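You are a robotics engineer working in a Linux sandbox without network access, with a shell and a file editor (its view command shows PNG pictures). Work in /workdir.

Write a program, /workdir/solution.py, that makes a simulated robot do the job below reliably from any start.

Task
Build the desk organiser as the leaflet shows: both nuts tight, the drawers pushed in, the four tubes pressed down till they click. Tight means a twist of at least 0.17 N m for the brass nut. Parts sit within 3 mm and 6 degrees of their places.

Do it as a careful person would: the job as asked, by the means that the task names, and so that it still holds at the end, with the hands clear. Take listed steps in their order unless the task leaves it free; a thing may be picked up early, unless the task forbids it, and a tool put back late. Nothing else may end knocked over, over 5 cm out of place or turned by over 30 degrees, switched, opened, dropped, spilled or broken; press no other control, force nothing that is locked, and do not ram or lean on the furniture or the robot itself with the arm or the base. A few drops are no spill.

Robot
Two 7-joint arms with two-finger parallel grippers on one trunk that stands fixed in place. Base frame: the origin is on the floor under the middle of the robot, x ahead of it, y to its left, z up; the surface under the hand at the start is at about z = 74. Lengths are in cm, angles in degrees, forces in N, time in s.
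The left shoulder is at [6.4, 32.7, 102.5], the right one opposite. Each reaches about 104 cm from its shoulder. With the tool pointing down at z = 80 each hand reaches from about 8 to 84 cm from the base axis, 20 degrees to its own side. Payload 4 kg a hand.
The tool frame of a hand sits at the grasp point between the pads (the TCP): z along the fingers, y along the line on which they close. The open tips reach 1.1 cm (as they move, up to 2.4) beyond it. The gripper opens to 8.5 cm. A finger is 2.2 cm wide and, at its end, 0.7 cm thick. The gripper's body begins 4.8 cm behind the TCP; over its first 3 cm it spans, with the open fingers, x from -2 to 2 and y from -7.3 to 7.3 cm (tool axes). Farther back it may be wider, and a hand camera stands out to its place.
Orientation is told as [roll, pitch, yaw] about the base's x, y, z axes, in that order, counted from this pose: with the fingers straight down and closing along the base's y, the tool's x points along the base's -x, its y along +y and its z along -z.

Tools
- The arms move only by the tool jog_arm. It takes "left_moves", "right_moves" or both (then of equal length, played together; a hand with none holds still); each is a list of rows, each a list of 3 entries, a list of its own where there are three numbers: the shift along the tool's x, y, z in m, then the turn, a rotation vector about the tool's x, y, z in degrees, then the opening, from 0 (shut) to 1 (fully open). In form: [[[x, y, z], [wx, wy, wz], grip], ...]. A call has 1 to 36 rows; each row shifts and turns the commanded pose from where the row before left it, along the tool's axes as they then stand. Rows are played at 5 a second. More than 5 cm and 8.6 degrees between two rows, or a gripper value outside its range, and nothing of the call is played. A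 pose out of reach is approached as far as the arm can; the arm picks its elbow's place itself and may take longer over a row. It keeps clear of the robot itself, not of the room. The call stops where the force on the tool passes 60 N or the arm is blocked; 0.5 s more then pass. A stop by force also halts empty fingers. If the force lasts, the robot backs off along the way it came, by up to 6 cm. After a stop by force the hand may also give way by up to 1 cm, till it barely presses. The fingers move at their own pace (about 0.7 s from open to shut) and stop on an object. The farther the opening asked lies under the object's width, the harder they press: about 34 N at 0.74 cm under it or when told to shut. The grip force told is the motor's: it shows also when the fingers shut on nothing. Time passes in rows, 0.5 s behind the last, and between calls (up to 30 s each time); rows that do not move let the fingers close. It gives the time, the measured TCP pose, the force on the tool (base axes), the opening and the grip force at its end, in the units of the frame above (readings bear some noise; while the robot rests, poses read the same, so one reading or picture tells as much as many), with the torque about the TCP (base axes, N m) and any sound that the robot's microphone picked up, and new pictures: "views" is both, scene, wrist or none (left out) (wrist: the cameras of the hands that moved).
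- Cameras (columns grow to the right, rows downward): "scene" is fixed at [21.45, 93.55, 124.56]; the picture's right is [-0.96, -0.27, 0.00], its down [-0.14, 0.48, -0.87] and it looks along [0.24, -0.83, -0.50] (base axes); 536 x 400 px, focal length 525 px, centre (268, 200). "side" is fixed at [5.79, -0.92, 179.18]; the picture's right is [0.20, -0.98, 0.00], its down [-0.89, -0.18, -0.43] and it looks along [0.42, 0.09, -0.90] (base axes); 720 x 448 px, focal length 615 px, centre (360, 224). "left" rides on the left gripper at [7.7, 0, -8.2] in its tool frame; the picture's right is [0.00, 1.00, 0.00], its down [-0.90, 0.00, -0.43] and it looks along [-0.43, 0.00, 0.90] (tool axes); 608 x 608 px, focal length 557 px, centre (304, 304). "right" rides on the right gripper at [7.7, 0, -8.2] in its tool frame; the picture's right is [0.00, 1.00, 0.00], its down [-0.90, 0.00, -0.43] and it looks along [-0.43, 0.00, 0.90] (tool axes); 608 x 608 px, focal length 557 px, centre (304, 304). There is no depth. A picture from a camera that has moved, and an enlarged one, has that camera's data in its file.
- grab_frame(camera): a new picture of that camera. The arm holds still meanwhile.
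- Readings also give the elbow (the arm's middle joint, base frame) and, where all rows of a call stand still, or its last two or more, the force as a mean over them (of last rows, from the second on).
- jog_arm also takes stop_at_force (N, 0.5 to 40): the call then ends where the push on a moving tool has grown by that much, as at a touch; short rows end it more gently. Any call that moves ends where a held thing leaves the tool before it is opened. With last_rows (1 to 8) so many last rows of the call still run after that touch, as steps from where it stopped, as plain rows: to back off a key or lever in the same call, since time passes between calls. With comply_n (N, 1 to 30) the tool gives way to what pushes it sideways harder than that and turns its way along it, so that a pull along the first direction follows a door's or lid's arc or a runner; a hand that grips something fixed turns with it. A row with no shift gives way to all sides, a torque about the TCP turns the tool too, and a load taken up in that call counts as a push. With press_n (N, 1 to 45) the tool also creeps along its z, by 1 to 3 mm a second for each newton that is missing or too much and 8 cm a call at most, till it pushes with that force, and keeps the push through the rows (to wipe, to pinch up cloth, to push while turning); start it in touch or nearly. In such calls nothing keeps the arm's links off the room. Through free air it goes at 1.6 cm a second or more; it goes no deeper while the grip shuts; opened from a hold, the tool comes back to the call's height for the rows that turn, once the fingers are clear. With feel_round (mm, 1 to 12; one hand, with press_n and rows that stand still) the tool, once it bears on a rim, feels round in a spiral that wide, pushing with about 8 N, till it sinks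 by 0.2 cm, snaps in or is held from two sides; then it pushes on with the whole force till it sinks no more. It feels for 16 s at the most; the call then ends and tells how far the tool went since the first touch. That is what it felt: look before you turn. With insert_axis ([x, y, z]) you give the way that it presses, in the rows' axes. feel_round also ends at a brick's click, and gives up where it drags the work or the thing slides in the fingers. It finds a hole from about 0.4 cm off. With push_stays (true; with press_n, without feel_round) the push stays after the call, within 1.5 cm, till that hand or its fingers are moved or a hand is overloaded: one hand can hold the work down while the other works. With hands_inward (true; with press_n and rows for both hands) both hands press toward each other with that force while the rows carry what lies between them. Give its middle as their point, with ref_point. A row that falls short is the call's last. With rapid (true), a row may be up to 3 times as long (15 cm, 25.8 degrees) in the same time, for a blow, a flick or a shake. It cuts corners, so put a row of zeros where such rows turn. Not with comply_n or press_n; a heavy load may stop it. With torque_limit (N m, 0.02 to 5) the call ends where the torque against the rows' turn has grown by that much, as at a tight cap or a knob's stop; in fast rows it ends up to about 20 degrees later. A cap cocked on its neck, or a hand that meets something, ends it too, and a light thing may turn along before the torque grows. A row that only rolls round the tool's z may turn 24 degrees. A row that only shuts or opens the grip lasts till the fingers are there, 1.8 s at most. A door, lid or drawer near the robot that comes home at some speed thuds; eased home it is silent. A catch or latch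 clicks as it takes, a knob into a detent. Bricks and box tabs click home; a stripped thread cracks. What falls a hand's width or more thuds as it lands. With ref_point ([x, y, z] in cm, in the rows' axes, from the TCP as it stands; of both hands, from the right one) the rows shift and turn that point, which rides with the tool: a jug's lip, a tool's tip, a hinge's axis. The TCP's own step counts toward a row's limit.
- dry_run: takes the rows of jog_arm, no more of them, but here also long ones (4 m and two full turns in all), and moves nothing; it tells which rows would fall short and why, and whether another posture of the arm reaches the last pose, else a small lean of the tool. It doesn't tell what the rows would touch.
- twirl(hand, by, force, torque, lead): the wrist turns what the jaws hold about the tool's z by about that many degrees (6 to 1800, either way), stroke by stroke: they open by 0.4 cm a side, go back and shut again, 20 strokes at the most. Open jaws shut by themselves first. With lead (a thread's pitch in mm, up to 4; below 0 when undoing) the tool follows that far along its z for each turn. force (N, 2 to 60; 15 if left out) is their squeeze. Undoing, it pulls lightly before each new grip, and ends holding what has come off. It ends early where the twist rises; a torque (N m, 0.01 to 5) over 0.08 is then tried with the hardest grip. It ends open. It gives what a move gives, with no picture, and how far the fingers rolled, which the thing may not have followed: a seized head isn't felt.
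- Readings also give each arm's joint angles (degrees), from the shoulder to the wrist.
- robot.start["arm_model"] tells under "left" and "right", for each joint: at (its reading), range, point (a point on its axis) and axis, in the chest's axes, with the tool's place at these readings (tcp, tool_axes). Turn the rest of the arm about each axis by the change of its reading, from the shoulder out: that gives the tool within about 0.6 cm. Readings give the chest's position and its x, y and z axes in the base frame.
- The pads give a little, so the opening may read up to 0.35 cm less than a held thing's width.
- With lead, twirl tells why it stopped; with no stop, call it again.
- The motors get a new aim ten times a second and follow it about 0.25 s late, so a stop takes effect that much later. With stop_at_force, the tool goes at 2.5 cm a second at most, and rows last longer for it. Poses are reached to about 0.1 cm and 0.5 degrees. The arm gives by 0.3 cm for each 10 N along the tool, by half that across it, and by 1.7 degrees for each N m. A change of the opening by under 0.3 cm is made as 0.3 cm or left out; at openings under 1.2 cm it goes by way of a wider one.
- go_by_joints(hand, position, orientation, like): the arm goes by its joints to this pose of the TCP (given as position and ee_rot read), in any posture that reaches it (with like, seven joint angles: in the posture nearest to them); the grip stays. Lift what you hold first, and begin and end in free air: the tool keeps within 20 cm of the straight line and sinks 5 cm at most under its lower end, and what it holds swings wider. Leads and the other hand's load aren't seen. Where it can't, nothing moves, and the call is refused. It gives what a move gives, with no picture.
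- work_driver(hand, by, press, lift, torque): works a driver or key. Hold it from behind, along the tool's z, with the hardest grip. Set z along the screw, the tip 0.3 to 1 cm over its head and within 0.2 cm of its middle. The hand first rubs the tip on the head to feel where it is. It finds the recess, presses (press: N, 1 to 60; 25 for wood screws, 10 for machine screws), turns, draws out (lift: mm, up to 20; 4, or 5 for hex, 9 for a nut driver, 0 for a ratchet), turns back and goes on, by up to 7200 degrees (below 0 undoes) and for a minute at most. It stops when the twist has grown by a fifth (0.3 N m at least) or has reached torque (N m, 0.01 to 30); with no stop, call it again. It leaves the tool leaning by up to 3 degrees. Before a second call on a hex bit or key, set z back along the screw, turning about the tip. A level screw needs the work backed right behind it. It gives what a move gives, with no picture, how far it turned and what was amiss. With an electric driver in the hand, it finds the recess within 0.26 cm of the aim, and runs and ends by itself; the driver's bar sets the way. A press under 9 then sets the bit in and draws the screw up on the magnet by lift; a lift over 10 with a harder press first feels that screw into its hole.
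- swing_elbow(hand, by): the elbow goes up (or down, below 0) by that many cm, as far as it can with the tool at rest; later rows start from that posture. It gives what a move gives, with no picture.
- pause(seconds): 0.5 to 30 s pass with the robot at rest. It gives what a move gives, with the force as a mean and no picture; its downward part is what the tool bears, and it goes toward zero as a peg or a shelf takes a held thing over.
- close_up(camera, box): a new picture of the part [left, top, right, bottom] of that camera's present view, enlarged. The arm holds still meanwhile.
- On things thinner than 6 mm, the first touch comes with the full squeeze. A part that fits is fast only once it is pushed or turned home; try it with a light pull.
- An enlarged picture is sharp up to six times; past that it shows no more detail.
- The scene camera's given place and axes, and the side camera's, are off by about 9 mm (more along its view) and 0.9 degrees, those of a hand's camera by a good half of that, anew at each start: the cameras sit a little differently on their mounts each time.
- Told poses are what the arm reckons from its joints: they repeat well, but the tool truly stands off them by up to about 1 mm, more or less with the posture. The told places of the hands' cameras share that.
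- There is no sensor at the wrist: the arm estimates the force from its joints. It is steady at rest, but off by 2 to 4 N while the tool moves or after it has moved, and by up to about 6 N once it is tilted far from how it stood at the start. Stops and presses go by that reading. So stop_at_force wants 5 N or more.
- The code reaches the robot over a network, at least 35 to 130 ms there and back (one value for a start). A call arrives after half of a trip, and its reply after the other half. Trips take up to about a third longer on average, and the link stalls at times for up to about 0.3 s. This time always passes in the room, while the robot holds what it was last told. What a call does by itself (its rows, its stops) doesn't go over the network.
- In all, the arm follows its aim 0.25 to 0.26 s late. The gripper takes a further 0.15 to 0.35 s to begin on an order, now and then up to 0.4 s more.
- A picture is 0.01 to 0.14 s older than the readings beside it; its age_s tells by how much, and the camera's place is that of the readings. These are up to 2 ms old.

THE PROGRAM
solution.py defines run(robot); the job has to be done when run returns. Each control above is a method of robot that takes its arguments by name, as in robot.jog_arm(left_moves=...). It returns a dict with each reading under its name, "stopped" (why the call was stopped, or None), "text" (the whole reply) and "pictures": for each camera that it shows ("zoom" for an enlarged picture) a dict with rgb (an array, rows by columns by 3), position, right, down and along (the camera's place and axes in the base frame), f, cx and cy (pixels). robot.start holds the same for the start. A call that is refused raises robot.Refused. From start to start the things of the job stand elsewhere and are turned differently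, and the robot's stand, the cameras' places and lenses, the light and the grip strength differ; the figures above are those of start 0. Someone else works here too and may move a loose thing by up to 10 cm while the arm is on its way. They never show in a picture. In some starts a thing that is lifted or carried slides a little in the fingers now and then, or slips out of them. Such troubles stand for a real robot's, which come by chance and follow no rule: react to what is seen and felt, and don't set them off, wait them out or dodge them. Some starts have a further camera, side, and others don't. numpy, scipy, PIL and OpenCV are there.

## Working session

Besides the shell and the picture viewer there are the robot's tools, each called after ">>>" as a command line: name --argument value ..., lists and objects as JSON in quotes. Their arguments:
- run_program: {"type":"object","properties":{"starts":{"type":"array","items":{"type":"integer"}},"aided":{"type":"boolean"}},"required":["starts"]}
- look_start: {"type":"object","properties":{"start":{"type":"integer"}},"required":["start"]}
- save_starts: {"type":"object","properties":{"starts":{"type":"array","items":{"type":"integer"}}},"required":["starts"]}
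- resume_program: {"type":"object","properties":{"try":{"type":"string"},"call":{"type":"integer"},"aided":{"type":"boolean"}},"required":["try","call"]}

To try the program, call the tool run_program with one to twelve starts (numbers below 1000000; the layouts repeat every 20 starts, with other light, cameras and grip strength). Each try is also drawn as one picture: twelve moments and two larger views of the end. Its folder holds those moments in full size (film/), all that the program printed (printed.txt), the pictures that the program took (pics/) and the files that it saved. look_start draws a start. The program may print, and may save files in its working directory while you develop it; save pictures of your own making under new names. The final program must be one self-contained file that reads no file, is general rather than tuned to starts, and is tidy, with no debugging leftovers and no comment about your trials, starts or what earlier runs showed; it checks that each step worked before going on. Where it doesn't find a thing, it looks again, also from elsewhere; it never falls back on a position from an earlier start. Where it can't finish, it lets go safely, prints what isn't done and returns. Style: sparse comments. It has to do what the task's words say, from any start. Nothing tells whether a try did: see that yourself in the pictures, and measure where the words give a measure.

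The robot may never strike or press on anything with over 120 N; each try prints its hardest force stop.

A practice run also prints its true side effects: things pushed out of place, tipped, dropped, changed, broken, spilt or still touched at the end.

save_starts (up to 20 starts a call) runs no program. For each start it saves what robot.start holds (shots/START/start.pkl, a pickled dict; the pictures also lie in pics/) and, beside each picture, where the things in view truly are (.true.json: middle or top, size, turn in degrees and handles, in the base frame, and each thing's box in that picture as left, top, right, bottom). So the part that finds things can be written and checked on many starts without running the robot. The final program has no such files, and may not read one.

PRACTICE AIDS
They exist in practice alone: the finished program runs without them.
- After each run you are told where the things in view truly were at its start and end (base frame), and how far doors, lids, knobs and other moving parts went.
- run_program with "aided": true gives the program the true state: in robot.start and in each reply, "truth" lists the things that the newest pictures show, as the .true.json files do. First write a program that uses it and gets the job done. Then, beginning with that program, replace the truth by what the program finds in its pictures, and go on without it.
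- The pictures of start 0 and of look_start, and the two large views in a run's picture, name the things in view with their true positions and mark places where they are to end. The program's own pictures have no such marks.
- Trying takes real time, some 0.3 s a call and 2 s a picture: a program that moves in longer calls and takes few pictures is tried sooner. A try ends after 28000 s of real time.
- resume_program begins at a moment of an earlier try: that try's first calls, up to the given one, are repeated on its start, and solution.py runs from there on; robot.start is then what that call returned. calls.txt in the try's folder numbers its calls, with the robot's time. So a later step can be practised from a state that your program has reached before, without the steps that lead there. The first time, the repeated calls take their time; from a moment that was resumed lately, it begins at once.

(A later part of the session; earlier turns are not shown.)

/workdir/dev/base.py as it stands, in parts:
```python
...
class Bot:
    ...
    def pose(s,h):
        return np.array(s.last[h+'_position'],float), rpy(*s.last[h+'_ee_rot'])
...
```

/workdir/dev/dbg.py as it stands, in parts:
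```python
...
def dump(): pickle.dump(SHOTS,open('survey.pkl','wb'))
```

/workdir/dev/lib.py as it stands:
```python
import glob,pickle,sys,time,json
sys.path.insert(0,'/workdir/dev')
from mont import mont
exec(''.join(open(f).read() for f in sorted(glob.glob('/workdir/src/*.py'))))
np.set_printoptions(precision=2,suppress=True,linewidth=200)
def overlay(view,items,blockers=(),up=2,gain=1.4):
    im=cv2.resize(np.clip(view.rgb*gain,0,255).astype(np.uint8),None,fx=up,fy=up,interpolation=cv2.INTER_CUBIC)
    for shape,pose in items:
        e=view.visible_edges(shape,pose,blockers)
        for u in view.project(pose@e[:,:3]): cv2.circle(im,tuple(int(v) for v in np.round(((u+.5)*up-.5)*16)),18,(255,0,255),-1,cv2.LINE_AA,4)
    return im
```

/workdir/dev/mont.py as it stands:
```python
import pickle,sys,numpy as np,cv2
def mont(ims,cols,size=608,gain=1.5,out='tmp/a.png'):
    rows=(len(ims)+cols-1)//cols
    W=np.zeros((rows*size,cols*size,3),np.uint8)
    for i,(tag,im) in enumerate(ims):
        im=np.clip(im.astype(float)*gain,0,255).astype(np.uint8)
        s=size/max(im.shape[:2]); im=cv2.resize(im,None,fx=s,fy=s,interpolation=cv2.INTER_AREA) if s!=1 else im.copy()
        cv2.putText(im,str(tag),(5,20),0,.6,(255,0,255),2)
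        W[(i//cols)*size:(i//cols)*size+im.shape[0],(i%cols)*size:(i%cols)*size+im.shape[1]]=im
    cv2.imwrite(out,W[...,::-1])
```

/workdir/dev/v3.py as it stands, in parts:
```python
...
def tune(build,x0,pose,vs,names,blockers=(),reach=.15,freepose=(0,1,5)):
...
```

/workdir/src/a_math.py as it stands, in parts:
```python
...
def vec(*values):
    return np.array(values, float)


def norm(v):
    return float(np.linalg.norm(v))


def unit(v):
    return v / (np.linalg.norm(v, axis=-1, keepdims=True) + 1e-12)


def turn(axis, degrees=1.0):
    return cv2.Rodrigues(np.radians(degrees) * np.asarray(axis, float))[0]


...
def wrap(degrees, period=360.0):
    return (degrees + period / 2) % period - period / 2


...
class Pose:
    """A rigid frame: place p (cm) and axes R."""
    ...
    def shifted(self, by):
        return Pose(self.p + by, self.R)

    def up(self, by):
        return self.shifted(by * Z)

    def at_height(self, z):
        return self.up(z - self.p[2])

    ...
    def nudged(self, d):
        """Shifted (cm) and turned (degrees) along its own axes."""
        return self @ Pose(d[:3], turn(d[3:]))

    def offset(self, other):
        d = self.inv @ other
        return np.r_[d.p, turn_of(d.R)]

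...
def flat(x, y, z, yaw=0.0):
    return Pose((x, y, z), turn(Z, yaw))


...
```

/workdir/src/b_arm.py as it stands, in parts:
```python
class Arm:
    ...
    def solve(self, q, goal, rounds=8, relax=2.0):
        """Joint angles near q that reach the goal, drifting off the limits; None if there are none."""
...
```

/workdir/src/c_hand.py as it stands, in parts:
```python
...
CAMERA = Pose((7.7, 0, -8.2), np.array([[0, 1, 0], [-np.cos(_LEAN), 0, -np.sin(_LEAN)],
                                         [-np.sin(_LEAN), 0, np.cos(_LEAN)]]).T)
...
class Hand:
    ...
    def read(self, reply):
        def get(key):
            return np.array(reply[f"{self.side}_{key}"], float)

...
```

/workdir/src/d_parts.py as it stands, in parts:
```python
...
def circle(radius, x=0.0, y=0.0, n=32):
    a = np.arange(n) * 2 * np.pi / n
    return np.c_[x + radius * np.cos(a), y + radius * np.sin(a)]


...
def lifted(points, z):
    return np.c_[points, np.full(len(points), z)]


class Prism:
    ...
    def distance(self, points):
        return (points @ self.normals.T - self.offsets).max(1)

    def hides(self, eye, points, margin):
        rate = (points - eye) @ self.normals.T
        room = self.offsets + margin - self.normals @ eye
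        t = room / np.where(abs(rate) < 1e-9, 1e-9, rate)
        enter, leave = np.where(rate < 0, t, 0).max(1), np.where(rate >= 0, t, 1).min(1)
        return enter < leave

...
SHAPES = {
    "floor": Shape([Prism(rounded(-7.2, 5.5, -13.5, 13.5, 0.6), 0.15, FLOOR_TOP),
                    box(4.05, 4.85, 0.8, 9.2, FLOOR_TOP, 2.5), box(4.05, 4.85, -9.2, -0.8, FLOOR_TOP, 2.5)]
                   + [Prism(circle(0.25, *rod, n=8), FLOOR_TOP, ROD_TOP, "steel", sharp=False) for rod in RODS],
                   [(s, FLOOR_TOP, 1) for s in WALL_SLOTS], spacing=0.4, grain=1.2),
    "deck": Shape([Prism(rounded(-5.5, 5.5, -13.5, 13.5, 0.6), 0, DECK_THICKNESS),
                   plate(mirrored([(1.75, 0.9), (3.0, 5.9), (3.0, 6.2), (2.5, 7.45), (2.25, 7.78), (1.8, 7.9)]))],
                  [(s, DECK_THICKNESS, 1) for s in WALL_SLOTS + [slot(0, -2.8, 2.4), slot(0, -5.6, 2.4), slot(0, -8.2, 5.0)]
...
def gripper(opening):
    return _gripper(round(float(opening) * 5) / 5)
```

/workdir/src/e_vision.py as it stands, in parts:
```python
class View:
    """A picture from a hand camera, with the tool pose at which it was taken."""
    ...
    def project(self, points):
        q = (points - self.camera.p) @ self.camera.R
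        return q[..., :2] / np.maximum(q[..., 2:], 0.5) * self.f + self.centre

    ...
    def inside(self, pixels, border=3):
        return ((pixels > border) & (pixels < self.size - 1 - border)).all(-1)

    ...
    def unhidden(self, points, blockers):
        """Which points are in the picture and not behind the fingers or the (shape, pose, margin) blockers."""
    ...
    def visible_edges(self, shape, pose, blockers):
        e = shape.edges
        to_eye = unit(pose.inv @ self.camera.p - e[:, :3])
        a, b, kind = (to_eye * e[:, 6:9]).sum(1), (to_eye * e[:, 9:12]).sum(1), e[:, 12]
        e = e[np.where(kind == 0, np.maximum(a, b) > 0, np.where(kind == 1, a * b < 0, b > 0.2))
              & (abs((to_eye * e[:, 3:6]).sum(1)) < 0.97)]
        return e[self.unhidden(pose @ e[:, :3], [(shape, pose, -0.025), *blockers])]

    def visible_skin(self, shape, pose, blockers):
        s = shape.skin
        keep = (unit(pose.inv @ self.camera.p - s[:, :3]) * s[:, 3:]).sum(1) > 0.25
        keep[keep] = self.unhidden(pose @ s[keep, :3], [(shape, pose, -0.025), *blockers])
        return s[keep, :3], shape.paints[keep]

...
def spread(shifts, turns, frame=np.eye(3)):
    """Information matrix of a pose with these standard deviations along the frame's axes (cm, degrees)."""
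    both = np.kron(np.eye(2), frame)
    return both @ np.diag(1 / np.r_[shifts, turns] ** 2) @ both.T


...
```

View /workdir/tmp/a.png

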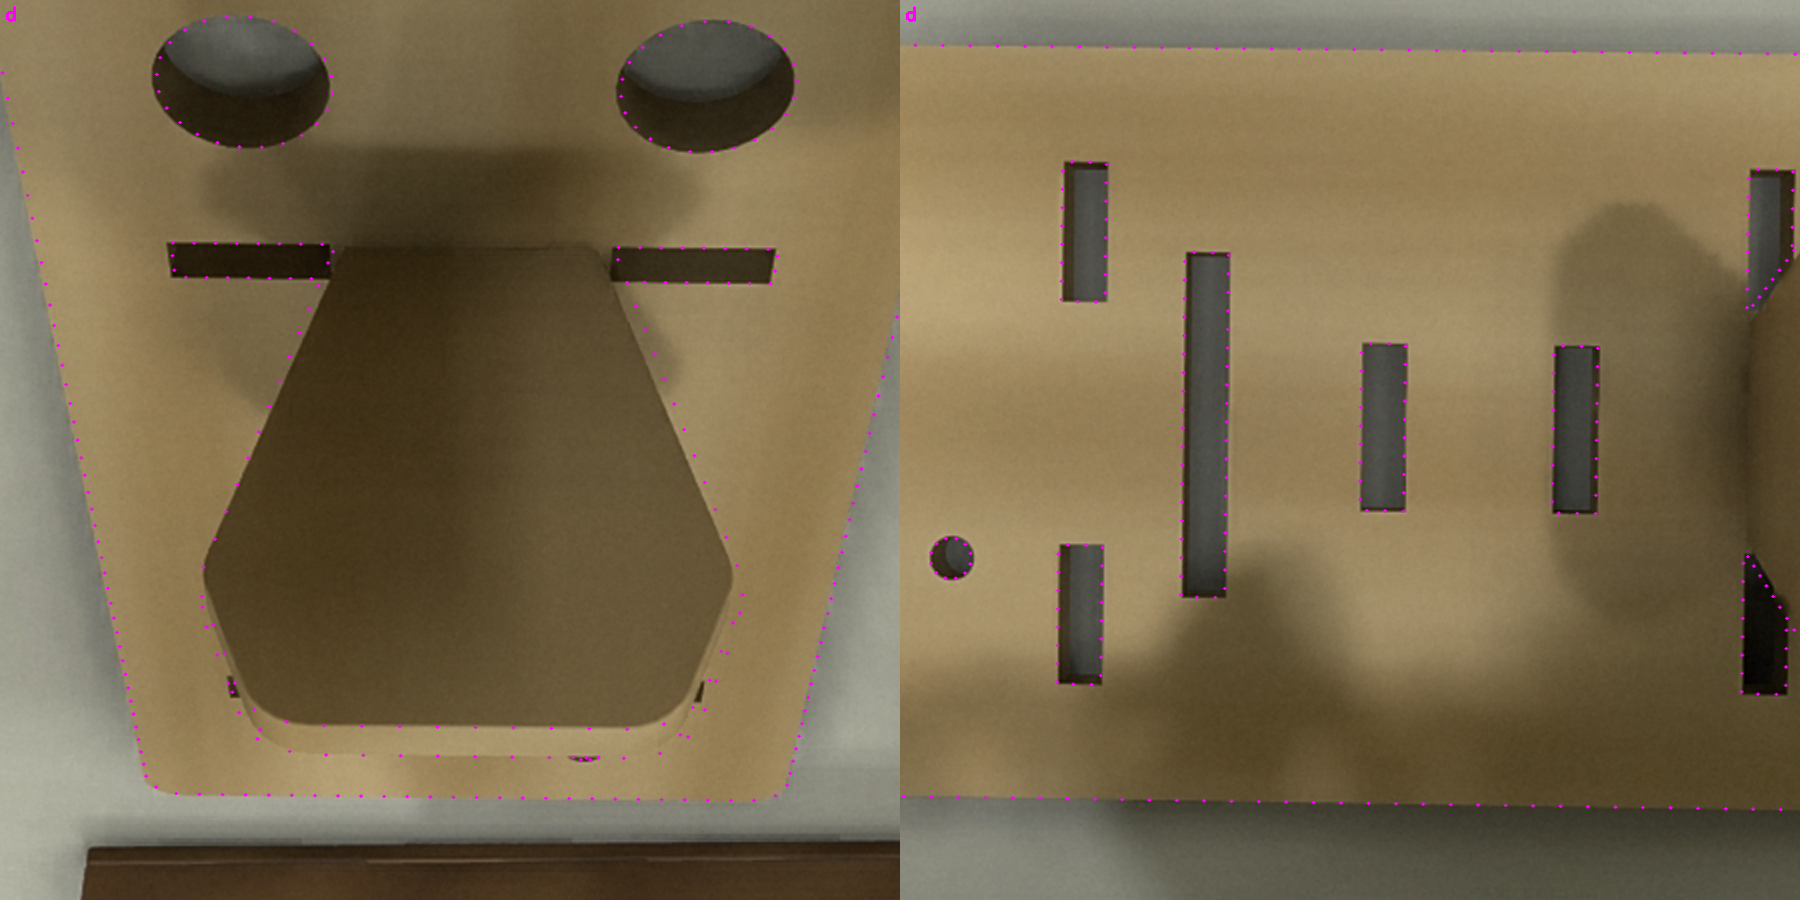

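```bash
cd /workdir; sed -i 's/plate(mirrored(\[(1.75, 0.9), (3.0, 5.9), (3.0, 6.2), (2.5, 7.45), (2.25, 7.78), (1.8, 7.9)\]))/plate(mirrored([(1.58, 0.9), (2.95, 5.9), (2.95, 6.15), (2.42, 7.45), (2.15, 7.78), (1.75, 7.9)]))/' src/d_parts.py
cat > dev/truth.py <<'E'
KIND={'organiser floor':'floor','handled deck':'deck','side wall':'wall','little drawer':'drawer','brass nut':'nut','forked cheek':'cheek','note divider':'divider','tape reel':'reel','pencil tube':'tube'}
def true_things(things):
    out=[]
    for t in things:
        k=KIND.get(t['name'])
        if not k: continue
        if k=='tube': k='yellow' if t['size'][2]<8 else 'tall'
        sh=SHAPES['blue' if k=='tall' else k]
        P=flat(*t['centre'],t['yaw']+90)
        out.append((k,P@Pose(-sh.middle),t))
    return out
E
cat > tmp/t2.py <<'E'
exec(open('dev/lib.py').read());exec(open('dev/truth.py').read())
def white_of(rgb):
    px=np.float32(cv2.resize(rgb,None,fx=.25,fy=.25,interpolation=cv2.INTER_AREA)).reshape(-1,3)+1
    g=px[(px.max(1)<1.3*px.min(1))&(px.max(1)<252)]
    g=g[g[:,1]>=np.percentile(g[:,1],60)]
    return np.median(g,0)
S={}
pr=spread((.6,.6,.4),(.5,.5,1))
for s in range(20):
    st=pickle.load(open(f'shots/{s}/start.pkl','rb'))
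    for h in('left','right'):
        p=st['pictures'][h];v=View(p,st[h+'_position'],CAMERA,8.5);w=white_of(p['rgb'])
        T=true_things(json.load(open(f'shots/{s}/pics/000_{h}.true.json'))['things'])
        T=[(k,P) for k,P,t in T if t['tilt']==0]
        tall=sorted([P.p[1] for k,P in T if k=='tall'])
        T=[(k if k!='tall' else 'blue',P) for k,P in T]
        def total(d):
            sc=0
            for k,P,e in E:
                u=v.project(P.shifted(d)@e);u=u[v.inside(u)].astype(int);sc+=np.minimum(G[u[:,1],u[:,0]],.1).sum()
            return sc
        E=[(k,P,v.visible_edges(SHAPES[k],P,[])[:,:3]) for k,P in T]
        G=np.linalg.norm(np.dstack([cv2.Sobel(v.tones,-1,1,0),cv2.Sobel(v.tones,-1,0,1)]),axis=2)/4
        d=max([vec(a,b,0) for a in np.arange(-1.6,1.6,.1) for b in np.arange(-1.6,1.6,.1)],key=total)
        T=[(k,fit(SHAPES[k],P.shifted(d),[v],pr,reach=.25)) for k,P in T]
        img=cv2.GaussianBlur(np.float32(p['rgb']),(0,0),1.2)
        for k,f in T:
            if f.support<.6 or f.count<30: continue
            pts,paints=v.visible_skin(SHAPES[k],f.pose,[(SHAPES[a],b.pose,.1) for a,b in T if b is not f])
            if not len(pts): continue
            u=np.round(v.project(f.pose@pts)).astype(int);c=img[u[:,1],u[:,0]]/w
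            if k=='blue' and np.median(c[:,0]/c[:,2])>.8: paints=np.array(['pink']*len(paints))
            for a in set(paints): S.setdefault(a+('_'+k if a in('wood','teal','brass') else ''),[]).append(c[paints==a][::max(1,(paints==a).sum()//60)])
        if s<20: print(s,h,w.round(),end='; ')
        # board: around nuts / drawers
        for k,f in T:
            if k in('reel','blue') and f.support>.6:
                pts=f.pose.at_height(75.3)@lifted(circle(3.2,n=24),0);pts=pts[v.unhidden(pts,[(SHAPES[a],b.pose,.2) for a,b in T])]
                u=np.round(v.project(pts)).astype(int);S.setdefault('board',[]).append(img[u[:,1],u[:,0]]/w)
S={k:np.vstack(a) for k,a in S.items()};pickle.dump(S,open('tmp/colours.pkl','wb'))
E
python tmp/t2.py; cat > tmp/t3.py <<'E'
import pickle,numpy as np,cv2
np.set_printoptions(precision=2,suppress=True,linewidth=200)
S=pickle.load(open('tmp/colours.pkl','rb'))
W=np.full((900,1800,3),255,np.uint8);print()
for k,c in sorted(S.items()):
    l=np.log(c+.06);f=np.c_[l@[.35,.5,.15],l[:,0]-l[:,1],l[:,1]-l[:,2]]
    print(k,len(c),*[np.percentile(f[:,i],[5,25,50,75,95]) for i in range(3)])
    col={'wood':(200,170,100),'board':(150,60,20),'brass':(255,140,0),'tape':(120,0,160),'yellow':(200,200,0),'teal':(0,150,150),'red':(255,0,0),'pink':(255,100,200),'blue':(0,0,255)}.get(k.split('_')[0],(0,0,0))
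    for a in f[::max(1,len(f)//900)]:
        cv2.circle(W,(int(450+a[1]*350),int(600-a[2]*300)),2,col,-1)
        cv2.circle(W,(int(1700+a[0]*350),int(500-a[1]*450)),2,col,-1)
cv2.line(W,(450,0),(450,900),(0,0,0));cv2.line(W,(0,600),(900,600),(0,0,0));cv2.line(W,(900,500),(1800,500),(0,0,0))
cv2.imwrite('tmp/a.png',W[...,::-1])
E
python tmp/t3.py
```

```text
0 left [129. 128. 116.]; 0 right [151. 148. 133.]; 1 left [147. 141. 126.]; 1 right [142. 132. 116.]; 2 left [120. 118. 112.]; 2 right [130. 130. 120.]; 3 left [134. 128. 118.]; 3 right [141. 139. 128.]; 4 left [123. 118. 107.]; 4 right [147. 134. 118.]; 5 left [129. 123. 111.]; 5 right [126. 128. 121.]; 6 left [143. 145. 135.]; 6 right [152. 155. 144.]; 7 left [133. 130. 119.]; 7 right [136. 135. 124.]; 8 left [137. 128. 109.]; 8 right [124. 120. 104.]; 9 left [162. 157. 140.]; 9 right [177. 169. 155.]; 10 left [116. 118. 112.]; 10 right [148. 149. 142.]; 11 left [134. 127. 114.]; 11 right [114. 108.  94.]; 12 left [134. 133. 131.]; 12 right [139. 141. 138.]; 13 left [158. 152. 137.]; 13 right [149. 148. 135.]; 14 left [115. 117. 113.]; 14 right [128. 127. 120.]; 15 left [126. 125. 110.]; 15 right [132. 127. 111.]; 16 left [130. 131. 124.]; 16 right [134. 134. 125.]; 17 left [133. 129. 120.]; 17 right [161. 153. 141.]; 18 left [138. 134. 119.]; 18 right [134. 133. 119.]; 19 left [110. 111. 104.]; 19 right [156. 153. 147.]; 
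blue 1255 [-2.32 -1.41 -1.27 -1.14 -0.94] [-0.55 -0.32 -0.23 -0.13  0.01] [-0.77 -0.55 -0.47 -0.4  -0.29]
board 951 [-0.87 -0.57 -0.47 -0.41 -0.35] [0.18 0.23 0.24 0.25 0.27] [0.16 0.21 0.24 0.28 0.31]
brass_drawer 202 [-1.43 -1.11 -0.87 -0.36  0.02] [0.1  0.2  0.23 0.26 0.33] [0.28 0.7  0.93 1.14 1.28]
brass_nut 757 [-1.16 -0.43 -0.04  0.22  0.39] [0.12 0.2  0.21 0.25 0.45] [0.67 0.84 0.92 0.98 1.19]
pink 1323 [-1.37 -0.88 -0.72 -0.6  -0.4 ] [0.38 0.49 0.52 0.55 0.63] [-0.23 -0.13 -0.09 -0.05  0.03]
red 263 [-1.68 -1.32 -1.16 -0.99 -0.73] [0.42 0.76 0.86 0.97 1.13] [0.01 0.07 0.18 0.25 0.48]
steel 579 [-0.78 -0.56 -0.42 -0.34 -0.15] [-0.01  0.07  0.12  0.14  0.16] [0.   0.11 0.21 0.26 0.31]
tape 793 [-0.77 -0.48 -0.33 -0.27 -0.19] [0.24 0.26 0.27 0.28 0.32] [0.5  0.67 0.71 0.75 0.82]
teal_divider 442 [-1.43 -1.22 -0.74 -0.67 -0.52] [-0.95 -0.86 -0.74 -0.54 -0.27] [-0.07 -0.06 -0.05  0.08  0.17]
teal_drawer 185 [-1.6  -1.43 -1.34 -1.27 -1.03] [-0.54 -0.41 -0.28 -0.21 -0.1 ] [0.   0.08 0.12 0.15 0.21]
wood_cheek 2356 [-1.25 -0.98 -0.8  -0.62 -0.25] [0.13 0.19 0.21 0.23 0.27] [0.22 0.3  0.34 0.38 0.45]
wood_deck 1351 [-0.83 -0.49 -0.26 -0.16 -0.04] [0.11 0.13 0.14 0.15 0.17] [0.2  0.23 0.25 0.28 0.35]
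wood_drawer 2025 [-1.08 -0.8  -0.46 -0.25 -0.07] [0.11 0.12 0.14 0.2  0.24] [0.17 0.2  0.23 0.33 0.44]
wood_floor 2526 [-0.94 -0.41 -0.19 -0.08 -0.  ] [0.11 0.12 0.14 0.15 0.16] [0.2  0.22 0.24 0.27 0.34]
wood_wall 2738 [-1.35 -0.98 -0.81 -0.25 -0.07] [0.12 0.15 0.19 0.22 0.27] [0.21 0.27 0.31 0.37 0.45]
yellow 401 [-1.44 -1.13 -0.88 -0.76 -0.44] [0.17 0.23 0.25 0.27 0.31] [0.82 1.21 1.43 1.57 1.74]
```

View /workdir/tmp/a.png

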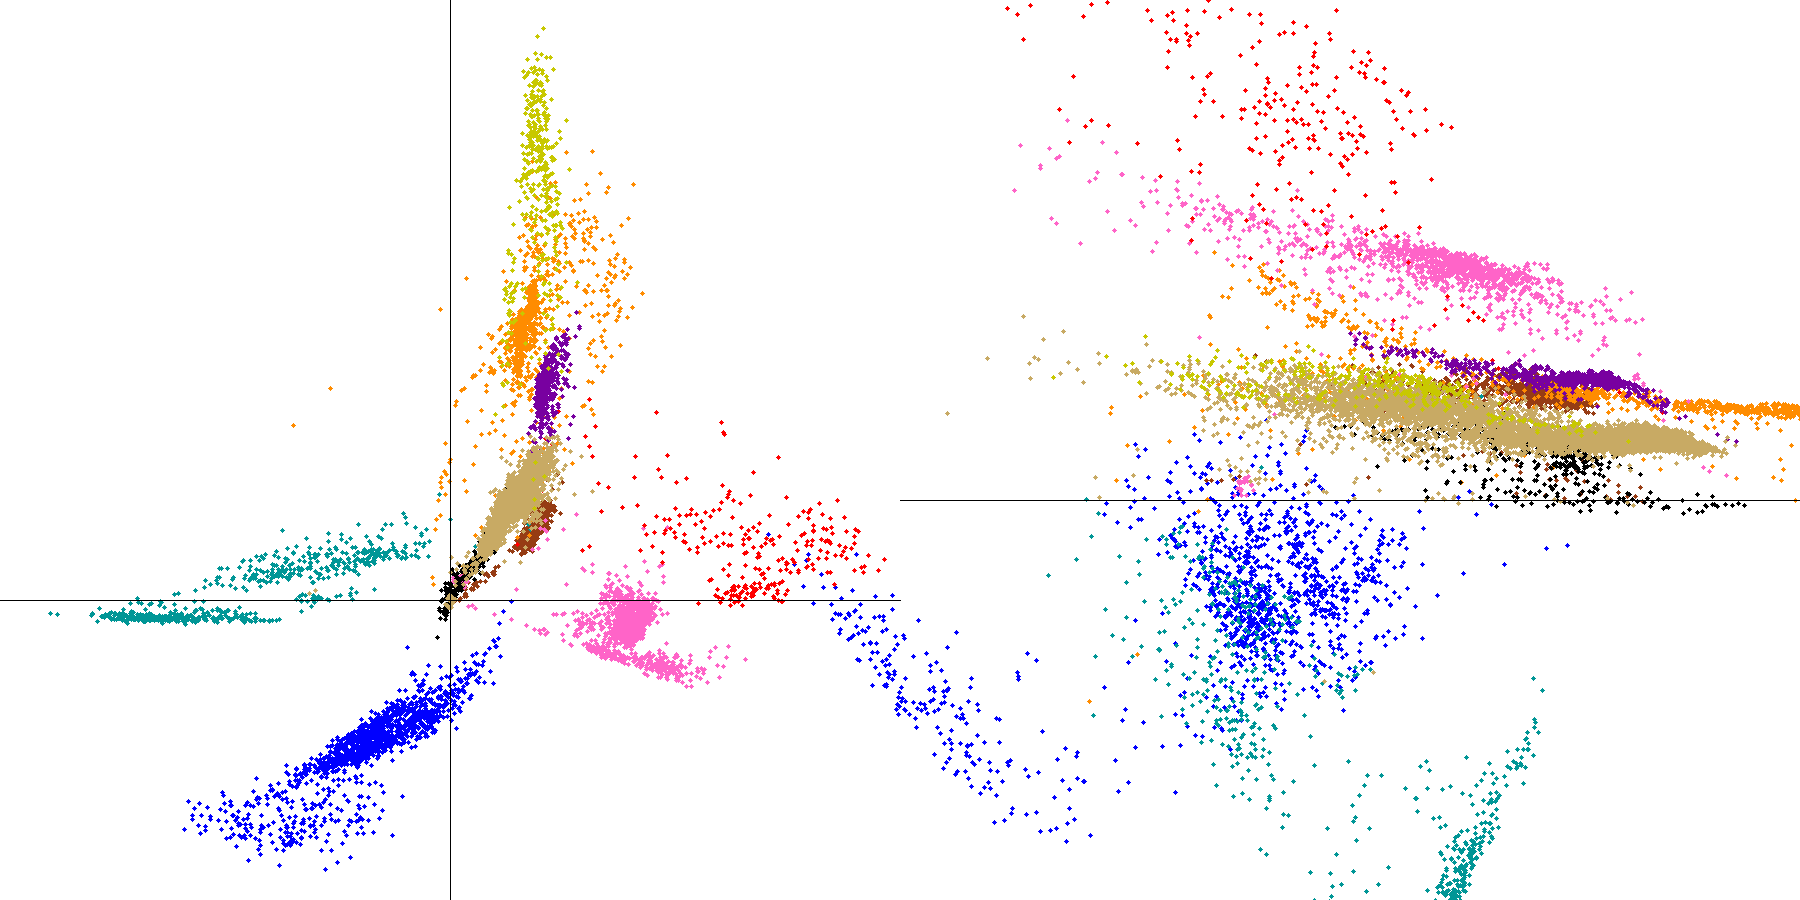

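```bash
cd /workdir
cat > src/e_vision.py <<'E'


# Each paint is a stretch in (log red/green, log green/blue) with the table as white, and a width.
PAINTS = {
    "table": ((-0.01, -0.02), (0.04, 0.07), 0.04), "wood": ((0.10, 0.18), (0.26, 0.48), 0.03),
    "board": ((0.21, 0.18), (0.33, 0.38), 0.025), "tape": ((0.25, 0.58), (0.34, 0.9), 0.05),
    "brass": ((0.14, 0.7), (0.38, 1.25), 0.13), "yellow": ((0.22, 0.85), (0.26, 1.9), 0.08),
    "red": ((0.65, 0.2), (1.2, 0.15), 0.15), "pink": ((0.42, -0.05), (0.72, -0.2), 0.1),
    "blue": ((0.0, -0.26), (-0.6, -0.75), 0.13), "teal": ((-0.2, 0.12), (-1.0, 0.0), 0.1),
    "green": ((-0.2, 0.45), (-0.7, 1.0), 0.16),
}
DIRECTIONS = 8


def white_of(pictures):
    pixels = np.vstack([cv2.resize(np.float32(rgb), None, fx=0.25, fy=0.25, interpolation=cv2.INTER_AREA).reshape(-1, 3)
                        for rgb in pictures]) + 1
    grey = pixels[(pixels.max(1) < 1.3 * pixels.min(1)) & (pixels.max(1) < 252)]
    if len(grey) < 200:
        return vec(135, 132, 120)
    return np.median(grey[grey[:, 1] >= np.percentile(grey[:, 1], 60)], axis=0)


class View:
    """A picture from a hand camera, with the tool pose at which it was taken."""

    def __init__(self, picture, tcp, mount, opening, white=None):
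        axes = Rotation.from_matrix(np.array([picture["right"], picture["down"], picture["along"]]).T).as_matrix()
        self.tool = Pose(tcp, axes @ CAMERA.R.T)
        self.camera = self.tool @ mount
        self.f, self.centre = picture["f"], vec(picture["cx"], picture["cy"]) - 0.5
        self.rgb, self.fingers = np.asarray(picture["rgb"]), gripper(opening)
        self.white = white_of([self.rgb]) if white is None else white
        self.size = vec(*self.rgb.shape[1::-1])
        logs = np.log(cv2.GaussianBlur(np.float32(self.rgb), (0, 0), 0.8) + 12)
        self.tones = cv2.transform(logs, np.float32([[0.35, 0.5, 0.15], [1.2, -1.2, 0], [0.35, 0.35, -0.7]]))
        self.paints = {}

    def project(self, points):
        q = (points - self.camera.p) @ self.camera.R
        return q[..., :2] / np.maximum(q[..., 2:], 0.5) * self.f + self.centre

    def on_level(self, pixels, z):
        pixels = np.atleast_2d(pixels)
        rays = lifted((pixels - self.centre) / self.f, 1) @ self.camera.R.T
        return self.camera.p + rays * ((z - self.camera.p[2]) / np.minimum(rays[:, 2:], -0.05))

    def inside(self, pixels, border=3):
        return ((pixels > border) & (pixels < self.size - 1 - border)).all(-1)

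    def scale(self, point):
        return self.f / max(norm(point - self.camera.p), 1.0)

    @functools.cached_property
    def blind(self):
        """The fingers and the picture's border."""
        mask = np.ones(self.rgb.shape[:2], np.uint8)
        mask[2:-2, 2:-2] = 0
        for prism in self.fingers.prisms[5:]:
            cv2.fillConvexPoly(mask, cv2.convexHull(np.int32(self.project(self.tool @ prism.corners))), 1)
        return cv2.dilate(mask, np.ones((5, 5), np.uint8)) > 0

    @functools.cached_property
    def chroma(self):
        logs = np.log(cv2.GaussianBlur(np.float32(self.rgb), (0, 0), 1.1) / np.float32(self.white) + 0.06)
        return logs[..., :2] - logs[..., 1:]

    def paint(self, name):
        """How well each pixel matches the paint, from 0 to 1."""
        if name not in self.paints:
            a, b, width = map(np.float32, PAINTS[name])
            d = self.chroma - a
            d -= np.clip(d @ (b - a) / ((b - a) @ (b - a)), 0, 1)[..., None] * (b - a)
            match = 1 / (1 + ((d * d).sum(2) / (1.7 * width) ** 2) ** 3)
            self.paints[name] = np.where(self.blind, np.float32(0.5), match)
        return self.paints[name]

    @functools.cached_property
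    def edge_gaps(self):
        """For each direction, the distance from each pixel to the next edge that runs across it."""
        dx, dy = (cv2.Sobel(self.tones, -1, *d, scale=0.125) for d in ((1, 0), (0, 1)))
        xx, yy, xy = (dx * dx).sum(2), (dy * dy).sum(2), (dx * dy).sum(2)
        way = 0.5 * np.arctan2(2 * xy, xx - yy)
        size = np.sqrt(np.hypot(2 * xy, xx - yy))
        low = max(0.018, 2.5 * float(np.median(size)))
        edges = cv2.Canny(*(np.int16(1000 * size * f(way)) for f in (np.cos, np.sin)), 1000 * low, 1800 * low, L2gradient=True)
        edges = (edges > 0) & ~self.blind
        return np.array([cv2.distanceTransform(np.uint8(~(edges & (abs(wrap(way / np.pi * DIRECTIONS - k, DIRECTIONS)) < 0.95))),
                                               cv2.DIST_L2, 3) for k in range(DIRECTIONS)])

    def cells(self, pixels):
        column, row = np.moveaxis(np.clip(pixels + 0.5, 0, self.size - 1).astype(int), -1, 0)
        return row, column

    def unhidden(self, points, blockers):
        """Which points are in the picture and not behind the fingers or the (shape, pose, margin) blockers."""
        seen = self.inside(self.project(points))
        for shape, pose, margin in [(self.fingers, self.tool, 0.06), *blockers]:
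            eye, local = pose.inv @ self.camera.p, pose.inv @ points
            if not seen.any():
                break
            if np.linalg.norm(np.cross(unit(local[seen] - eye), shape.middle - eye), axis=1).min() > shape.radius + 0.3:
                continue
            for prism in shape.prisms:
                if prism.distance(eye[None])[0] > 1.5:
                    seen[seen] = ~prism.hides(eye, local[seen], margin)
        return seen

    def visible_edges(self, shape, pose, blockers):
        e = shape.edges
        e = e[facing(e, unit(pose.inv @ self.camera.p - e[:, :3]))]
        return e[self.unhidden(pose @ e[:, :3], [(shape, pose, -0.025), *blockers])]

    def colour_match(self, shape, pose, blockers):
        """The match of each visible point of the shape's faces with its paint."""
        s = shape.skin
        keep = ((unit(pose.inv @ self.camera.p - s[:, :3]) * s[:, 3:]).sum(1) > 0.25) & (shape.paints != "steel")
        keep[keep] = self.unhidden(pose @ s[keep, :3], [(shape, pose, -0.025), *blockers])
        row, column = self.cells(self.project(pose @ s[keep, :3]))
        return np.concatenate([np.zeros(0)] + [self.paint(name)[row, column][shape.paints[keep] == name]
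                                               for name in np.unique(shape.paints[keep])])

    def across(self, edges, pose):
        """Pixels of the edge points and the picture's directions across them (for a hole's rim: inward)."""
        points = pose @ edges[:, :3]
        pixels = self.project(points)
        along = unit(self.project(points + 0.01 * edges[:, 3:6] @ pose.R.T) - pixels)
        normals = np.c_[-along[:, 1], along[:, 0]]
        flip = ((self.project(points + 0.01 * edges[:, 6:9] @ pose.R.T) - pixels) * normals).sum(1) < 0
        return pixels, np.where(flip[:, None], -normals, normals)

    def find_edges(self, edges, pose, reach):
        """Looks across each edge point for the picture's edge: its pixel, the direction across it, and a weight."""
        pixels, normals = self.across(edges, pose)
        ticks = np.arange(-np.ceil(reach) - 1.5, np.ceil(reach) + 1.6, 0.5)
        along = np.c_[normals[:, 1], -normals[:, 0]]
        profile = 0
        for side in (-1.5, 0, 1.5):
            at = np.float32(pixels[:, None] + normals[:, None] * ticks[:, None] + side * along[:, None])
            profile += cv2.remap(self.tones, at[..., 0], at[..., 1], cv2.INTER_LINEAR, borderMode=cv2.BORDER_REPLICATE) / 3
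        slope = profile[:, 2:] - profile[:, :-2]
        strength = np.linalg.norm(slope, axis=2)
        strength *= np.where((edges[:, 12:] == 2) & (slope[..., 0] > 0), 0.4, 1)
        before, here, after = strength[:, :-2], strength[:, 1:-1], strength[:, 2:]
        ticks = ticks[2:-2]
        merit = np.where((here >= before) & (here > after) & (here > 0.012),
                         np.sqrt(np.minimum(here, 0.15)) * np.exp(-(ticks / reach) ** 2), 0)
        row, best = np.arange(len(edges)), merit.argmax(1)
        a, b, c = before[row, best], here[row, best], after[row, best]
        shift = ticks[best] + np.clip(0.25 * (a - c) / np.minimum(a - 2 * b + c, -1e-6), -0.3, 0.3)
        return pixels + normals * shift[:, None], normals, (merit[row, best] > 0) * np.clip(b / 0.05, 0, 1)


def facing(edges, to_eye):
    a, b, kind = (to_eye * edges[:, 6:9]).sum(-1), (to_eye * edges[:, 9:12]).sum(-1), edges[:, 12]
    return (np.where(kind == 0, np.maximum(a, b) > 0, np.where(kind == 1, a * b < 0, b > 0.2))
            & (abs((to_eye * edges[:, 3:6]).sum(-1)) < 0.97))


def spread(shifts, turns, frame=np.eye(3)):
    """Information matrix of a pose with these standard deviations along the frame's axes (cm, degrees)."""
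    both = np.kron(np.eye(2), frame)
    return both @ np.diag(1 / np.r_[shifts, turns] ** 2) @ both.T


class Fit:
    """Pulls a shape's edges onto those in the pictures; the prior is an information matrix about centre."""

    def __init__(self, shape, pose, views, prior, blockers=(), reach=0.4, centre=None):
        self.shape, self.views, self.blockers = shape, views, blockers
        centre = centre or pose
        for k, share in enumerate((1, 1, 0.6, 0.4, 0.25, 0.15, 0.1, 0.1)):
            if k in (0, 2, 5):
                seen = [(view, view.visible_edges(shape, pose, blockers)) for view in views]
                seen = [(view, edges) for view, edges in seen if len(edges) > 3]
            found = []
            for view, edges in seen:
                pixels = max(2.0, share * reach * view.scale(pose @ shape.middle))
                found.append((view, edges[:, :3], pixels, *view.find_edges(edges, pose, pixels)))
            for _ in range(3):
                information, pull, support = prior.copy(), prior @ pose.offset(centre), [np.zeros(1)]
                for view, local, pixels, targets, normals, weights in found:
                    q = view.camera.inv @ (pose @ local)
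                    miss = ((targets - view.project(pose @ local)) * normals).sum(1)
                    grad = view.f / q[:, 2:] * np.c_[normals, -(normals * q[:, :2]).sum(1) / q[:, 2]] @ view.camera.R.T @ pose.R
                    J = np.c_[grad, np.radians(np.cross(local, grad))]
                    w = weights / (1 + (miss / (0.3 * pixels)) ** 2) ** 2 / max(1.0, 0.3 * pixels) ** 2
                    information += J.T @ (J * w[:, None])
                    pull += J.T @ (w * miss)
                    support.append(np.minimum(weights * 2, 1) * (abs(miss) < max(1.2, 0.035 * view.scale(pose @ shape.middle))))
                pose = pose.nudged(np.linalg.solve(information, pull))
        support = np.concatenate(support)
        self.pose, self.information, self.support, self.count = pose, information, float(support.mean()), len(support)

    @functools.cached_property
    def colour(self):
        matches = np.concatenate([view.colour_match(self.shape, self.pose, self.blockers) for view in self.views])
        return float((matches.sum() + 0.5) / (len(matches) + 1))

    @property
    def quality(self):
        return self.support * min(1.0, self.colour / 0.8) * self.count / (self.count + 4)


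def some(rows, n):
    return np.random.default_rng(0).permutation(len(rows))[:n]


def colour_merit(view, shape, rows, R, p):
    """For many poses (R, p) at once: how well the faces' colours match."""
    skin, paints = shape.skin[rows], shape.paints[rows]
    eye = np.einsum("nji,nj->ni", R, view.camera.p - p)
    weight = np.clip(unit(eye) @ skin[:, 3:].T, 0, 0.5) + 1e-4
    row, column = view.cells(view.project(skin[:, :3] @ R.transpose(0, 2, 1) + p[:, None]))
    match = np.zeros(row.shape)
    for name in np.unique(paints):
        match[:, paints == name] = view.paint(name)[row[:, paints == name], column[:, paints == name]]
    return (match * weight).sum(1) / weight.sum(1)


def edge_merit(view, shape, rows, R, p, slack):
    """For many poses at once: the share of the edges that have a picture's edge within the slack."""
    edges = shape.edges[rows]
    eye = np.einsum("nji,nj->ni", R, view.camera.p - p)
    n, m = np.nonzero(facing(edges, unit(eye[:, None] - edges[:, :3])))
    points = np.einsum("kij,kj->ki", R[n], edges[m, :3]) + p[n]
    pixels = view.project(points)
    along = view.project(points + 0.01 * np.einsum("kij,kj->ki", R[n], edges[m, 3:6])) - pixels
    way = np.round(np.arctan2(along[:, 0], -along[:, 1]) / np.pi * DIRECTIONS).astype(int) % DIRECTIONS
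    row, column = view.cells(pixels)
    reach = np.maximum(slack * view.f / np.linalg.norm(eye, axis=1), 1.5)[n]
    match = np.where(view.blind[row, column], 0.35, 1 / (1 + (view.edge_gaps[way, row, column] / reach) ** 2))
    return np.bincount(n, match, len(p)) / (np.bincount(n, minlength=len(p)) + 1)


def search(view, shape, rest, yaws, spots, step, most=4, loose=False):
    """The best-looking poses of a shape that rests as told, over the spots (its middle, on the support) and yaws."""
    rest = rest.shifted(-(rest @ shape.middle) * (1, 1, 0))
    spots = spots[view.inside(view.project(spots + rest @ shape.middle), 0)]
    skin = np.flatnonzero(((rest @ shape.skin[:, :3])[:, 2] > 0.05) & (shape.skin[:, 3:] @ rest.R[2] > -0.5)
                          & (shape.paints != "steel"))
    edges = np.flatnonzero((rest @ shape.edges[:, :3])[:, 2] > -0.05)
    skin, edges = skin[some(skin, 90)], edges[some(edges, 260)]
    present = np.max([view.paint(name) * ~view.blind for name in np.unique(shape.paints[skin])], axis=0)
    size = 2 * int(min(0.4 * shape.radius, 2.0) * view.scale(view.on_level(view.centre, 76)[0])) + 1
    spots = spots[cv2.blur(present, (size, size))[view.cells(view.project(spots + rest @ shape.middle))] > 0.12]
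    if not len(spots):
        return []

    def poses(states):
        R = Rotation.from_rotvec(states[:, 3:], degrees=True)
        R = (R * Rotation.from_euler("z", states[:, 2:3] * 0)).as_matrix()
        return R @ rest.R, states[:, :3] + R @ rest.p

    def best(states, n, faces, rims=0, slack=0.0):
        merit = []
        for part in np.array_split(states, len(states) // 3000 + 1):
            R, p = poses(part)
            merit.append(np.minimum(colour_merit(view, shape, skin[:faces], R, p), 0.9)
                         * (edge_merit(view, shape, edges[:rims], R, p, slack) if rims else 1))
        merit = np.concatenate(merit)
        order = np.argsort(-merit)[:n]
        order = order[merit[order] > 0.55 * merit.max()]
        return states[order], merit[order]

    states = np.array([np.c_[spots, np.zeros((len(spots), 2)), np.full(len(spots), yaw)] for yaw in yaws]).reshape(-1, 6)
    states, _ = best(states, 30000, 20)
    states, _ = best(states, 2500, 20, 50, step)
    states, _ = best(states, 600, 60, 260, 0.7 * step)
    seeds = []
    for state in states:
        if len(seeds) < 3 * most and all(norm(state[:2] - s[:2]) > 2 * step or abs(wrap(state[5] - s[5])) > 30 for s in seeds):
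            seeds.append(state)
    rng = np.random.default_rng(0)
    swing = np.degrees(1 / shape.radius)
    scatter = step * vec(1, 1, loose, loose * swing, loose * swing, swing * (len(yaws) > 1))
    found = []
    for state in seeds:
        for share in (0.7, 0.5, 0.35, 0.2) * (1 + loose):
            (state,), (merit,) = best(np.vstack([state, state + share * scatter * rng.normal(size=(40, 6))]),
                                      1, 60, 260, share * step)
        R, p = poses(state[None])
        found.append((merit, Pose(p[0], R[0])))
    return sorted(found, key=lambda f: -f[0])[:2 * most]
E
sed -i 's/        R = Rotation.from_rotvec(states\[:, 3:\], degrees=True)/        R = Rotation.from_euler("xyz", states[:, 3:], degrees=True).as_matrix()/; /R = (R \* Rotation.from_euler/d' src/e_vision.py
cat > tmp/t2.py <<'E'
exec(open('dev/v3.py').read())
out=[]
def grid(v,z,step):
    c=v.on_level([[0,0],[608,0],[0,608],[608,608]],z);lo,hi=np.maximum(c.min(0),(15,-70,0)),np.minimum(c.max(0),(90,70,99))
    return lifted(np.stack(np.meshgrid(np.arange(lo[0],hi[0],step),np.arange(lo[1],hi[1],step)),-1).reshape(-1,2),z)
I=Pose()
for vn,k,rest,z,yaws,step in[('cal2l','floor',I,74,np.arange(-20,21,4),1),('cal2l','deck',I,74,np.arange(0,360,4),1),('walltopl','wall',I,75.3,np.arange(-14,15,4),.35),('walltopl','cheek',I,75.3,np.arange(-14,15,7),.35),('walltopl','divider',I,75.3,np.arange(-14,15,4),.4),
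   ('cheektopl','nut',I,75.3,[0],.35),('reell','reel',I.up(1.6),75.3,np.arange(0,180,10),.45),('tubelier','drawer',I,75.3,np.arange(0,360,6),.7),('tubesr','green',I,75.3,[0],.45),('tubelie2r','yellow',Pose((0,0,1.5),turn(Y,90)),74,np.arange(0,360,8),.5),('walltopl','board',I,74,np.arange(-20,21,4),1.2)]:
    v=V[vn];t=time.time();c=search(v,SHAPES[k],rest,yaws,grid(v,z,step),step);t1=time.time()-t
    F=[Fit(SHAPES[k],P,[v],spread((.5,.5,.1),(.3,.3,4),P.R.T),[(SHAPES['board'],flat(50.12,39.2,74,-5.3),-.03)] if k!='board' else [],reach=.25) for m,P in c[:5]]
    print(vn,k,round(t1,2),round(time.time()-t-t1,2))
    for (m,P),f in zip(c,F): print('    ',round(m,2),f.pose.p,round(f.pose.yaw,1),'sup %.2f col %.2f n %d q %.2f'%(f.support,f.colour,f.count,f.quality))
    out.append((k,overlay(v,[(SHAPES[k],max(F,key=lambda f:f.quality).pose)],up=1)))
mont(out,4,450,gain=1)
E
python tmp/t2.py
```

```text
cal2l floor 0.82 0.21
     0.79 [56.48 10.99 73.91] 0.0 sup 0.88 col 0.99 n 417 q 0.87
     0.78 [56.48 10.99 73.91] 0.0 sup 0.88 col 0.99 n 417 q 0.88
     0.59 [56.48 10.99 73.91] 0.0 sup 0.88 col 0.99 n 417 q 0.87
     0.45 [56.47 13.79 73.92] 0.0 sup 0.38 col 0.94 n 389 q 0.38
     0.44 [56.47 21.01 73.92] 0.1 sup 0.65 col 0.92 n 272 q 0.64
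cal2l deck 1.74 0.29
     0.84 [39.98 10.98 73.97] 0.0 sup 0.99 col 0.98 n 568 q 0.98
     0.82 [39.98 10.98 73.97] 0.0 sup 0.99 col 0.98 n 568 q 0.98
     0.55 [39.98 10.98 73.97] -180.0 sup 0.64 col 0.93 n 568 q 0.64
     0.36 [39.98 14.19 73.97] 0.0 sup 0.42 col 0.81 n 555 q 0.41
     0.36 [39.98 13.78 74.  ] 0.0 sup 0.40 col 0.84 n 556 q 0.40
walltopl wall 0.64 0.15
     0.78 [57.96 42.22 75.29] -5.4 sup 0.99 col 0.97 n 159 q 0.97
     0.75 [58.38 46.71 75.25] -5.3 sup 0.97 col 0.97 n 183 q 0.95
     0.75 [58.38 46.71 75.25] -5.3 sup 0.97 col 0.97 n 183 q 0.95
     0.75 [58.38 46.71 75.25] -5.3 sup 0.97 col 0.97 n 183 q 0.95
     0.73 [57.96 42.22 75.29] -5.4 sup 0.99 col 0.97 n 159 q 0.97
walltopl cheek 0.4 0.11
     0.7 [46.51 43.3  75.28] -5.3 sup 0.99 col 0.94 n 177 q 0.97
     0.65 [46.94 47.78 75.26] -5.8 sup 0.94 col 0.96 n 213 q 0.92
     0.62 [45.74 43.37 75.32] -5.5 sup 0.90 col 0.92 n 166 q 0.88
     0.61 [45.98 43.35 75.35] -5.3 sup 0.86 col 0.94 n 171 q 0.84
     0.61 [57.04 42.31 75.33] -5.5 sup 0.80 col 0.95 n 100 q 0.77
walltopl divider 0.23 0.09
     0.69 [56.91 31.16 75.1 ] -5.1 sup 0.94 col 0.97 n 171 q 0.91
     0.64 [56.91 31.16 75.1 ] -5.1 sup 0.94 col 0.97 n 171 q 0.92
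     0.54 [56.87 31.14 75.22] -3.9 sup 0.61 col 0.97 n 173 q 0.60
cheektopl nut 0.27 0.1
     0.62 [39.23 38.53 75.32] -0.0 sup 0.73 col 0.94 n 148 q 0.71
     0.62 [39.23 38.53 75.33] -0.5 sup 0.73 col 0.94 n 149 q 0.71
     0.61 [40.9  50.75 75.3 ] -0.1 sup 0.66 col 0.98 n 148 q 0.64
     0.3 [43.3  33.6  75.29] 0.1 sup 0.40 col 0.89 n 149 q 0.39
reell reel 0.29 0.05
     0.77 [44.62 34.46 76.91] -5.3 sup 0.93 col 0.94 n 107 q 0.90
     0.74 [44.62 34.46 76.91] 174.7 sup 0.93 col 0.92 n 107 q 0.90
tubelier drawer 1.86 0.18
     0.64 [ 44.03 -11.05  75.29] -177.8 sup 0.89 col 0.96 n 232 q 0.88
     0.64 [ 44.06 -11.05  75.29] 2.3 sup 0.95 col 0.98 n 218 q 0.93
     0.62 [ 44.03 -11.05  75.29] -177.8 sup 0.89 col 0.96 n 232 q 0.88
     0.62 [ 43.99 -11.15  75.39] -87.6 sup 0.89 col 0.97 n 221 q 0.87
     0.6 [ 44.06 -11.05  75.29] 2.3 sup 0.95 col 0.98 n 218 q 0.94
tubesr green 0.23 0.06
     0.6 [ 58.89 -25.    75.1 ] 4.5 sup 0.81 col 0.85 n 165 q 0.79
     0.59 [ 58.89 -25.    75.1 ] 4.5 sup 0.81 col 0.85 n 165 q 0.79
tubelie2r yellow 0.32 0.13
     0.38 [ 55.78 -35.29  75.49] -28.4 sup 0.66 col 0.89 n 77 q 0.63
     0.29 [ 51.28 -32.56  75.5 ] 144.2 sup 0.53 col 0.89 n 78 q 0.50
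     0.29 [ 51.22 -32.65  75.5 ] 159.6 sup 0.33 col 0.91 n 76 q 0.31
     0.28 [ 51.5  -32.12  75.5 ] -47.7 sup 0.32 col 0.83 n 82 q 0.31
     0.28 [ 56.45 -34.23  75.5 ] 178.7 sup 0.37 col 0.73 n 85 q 0.32
walltopl board 0.59 0.12
     0.36 [50.21 38.89 73.58] -5.4 sup 0.99 col 0.69 n 91 q 0.81
     0.32 [53.85 38.43 74.01] -5.4 sup 0.58 col 0.63 n 84 q 0.44
     0.32 [49.74 35.19 74.  ] -5.4 sup 0.56 col 0.74 n 59 q 0.48
     0.31 [47.4  39.04 74.  ] -5.4 sup 0.56 col 0.71 n 85 q 0.48
     0.28 [47.52 39.36 73.97] -6.9 sup 0.37 col 0.67 n 86 q 0.30
```

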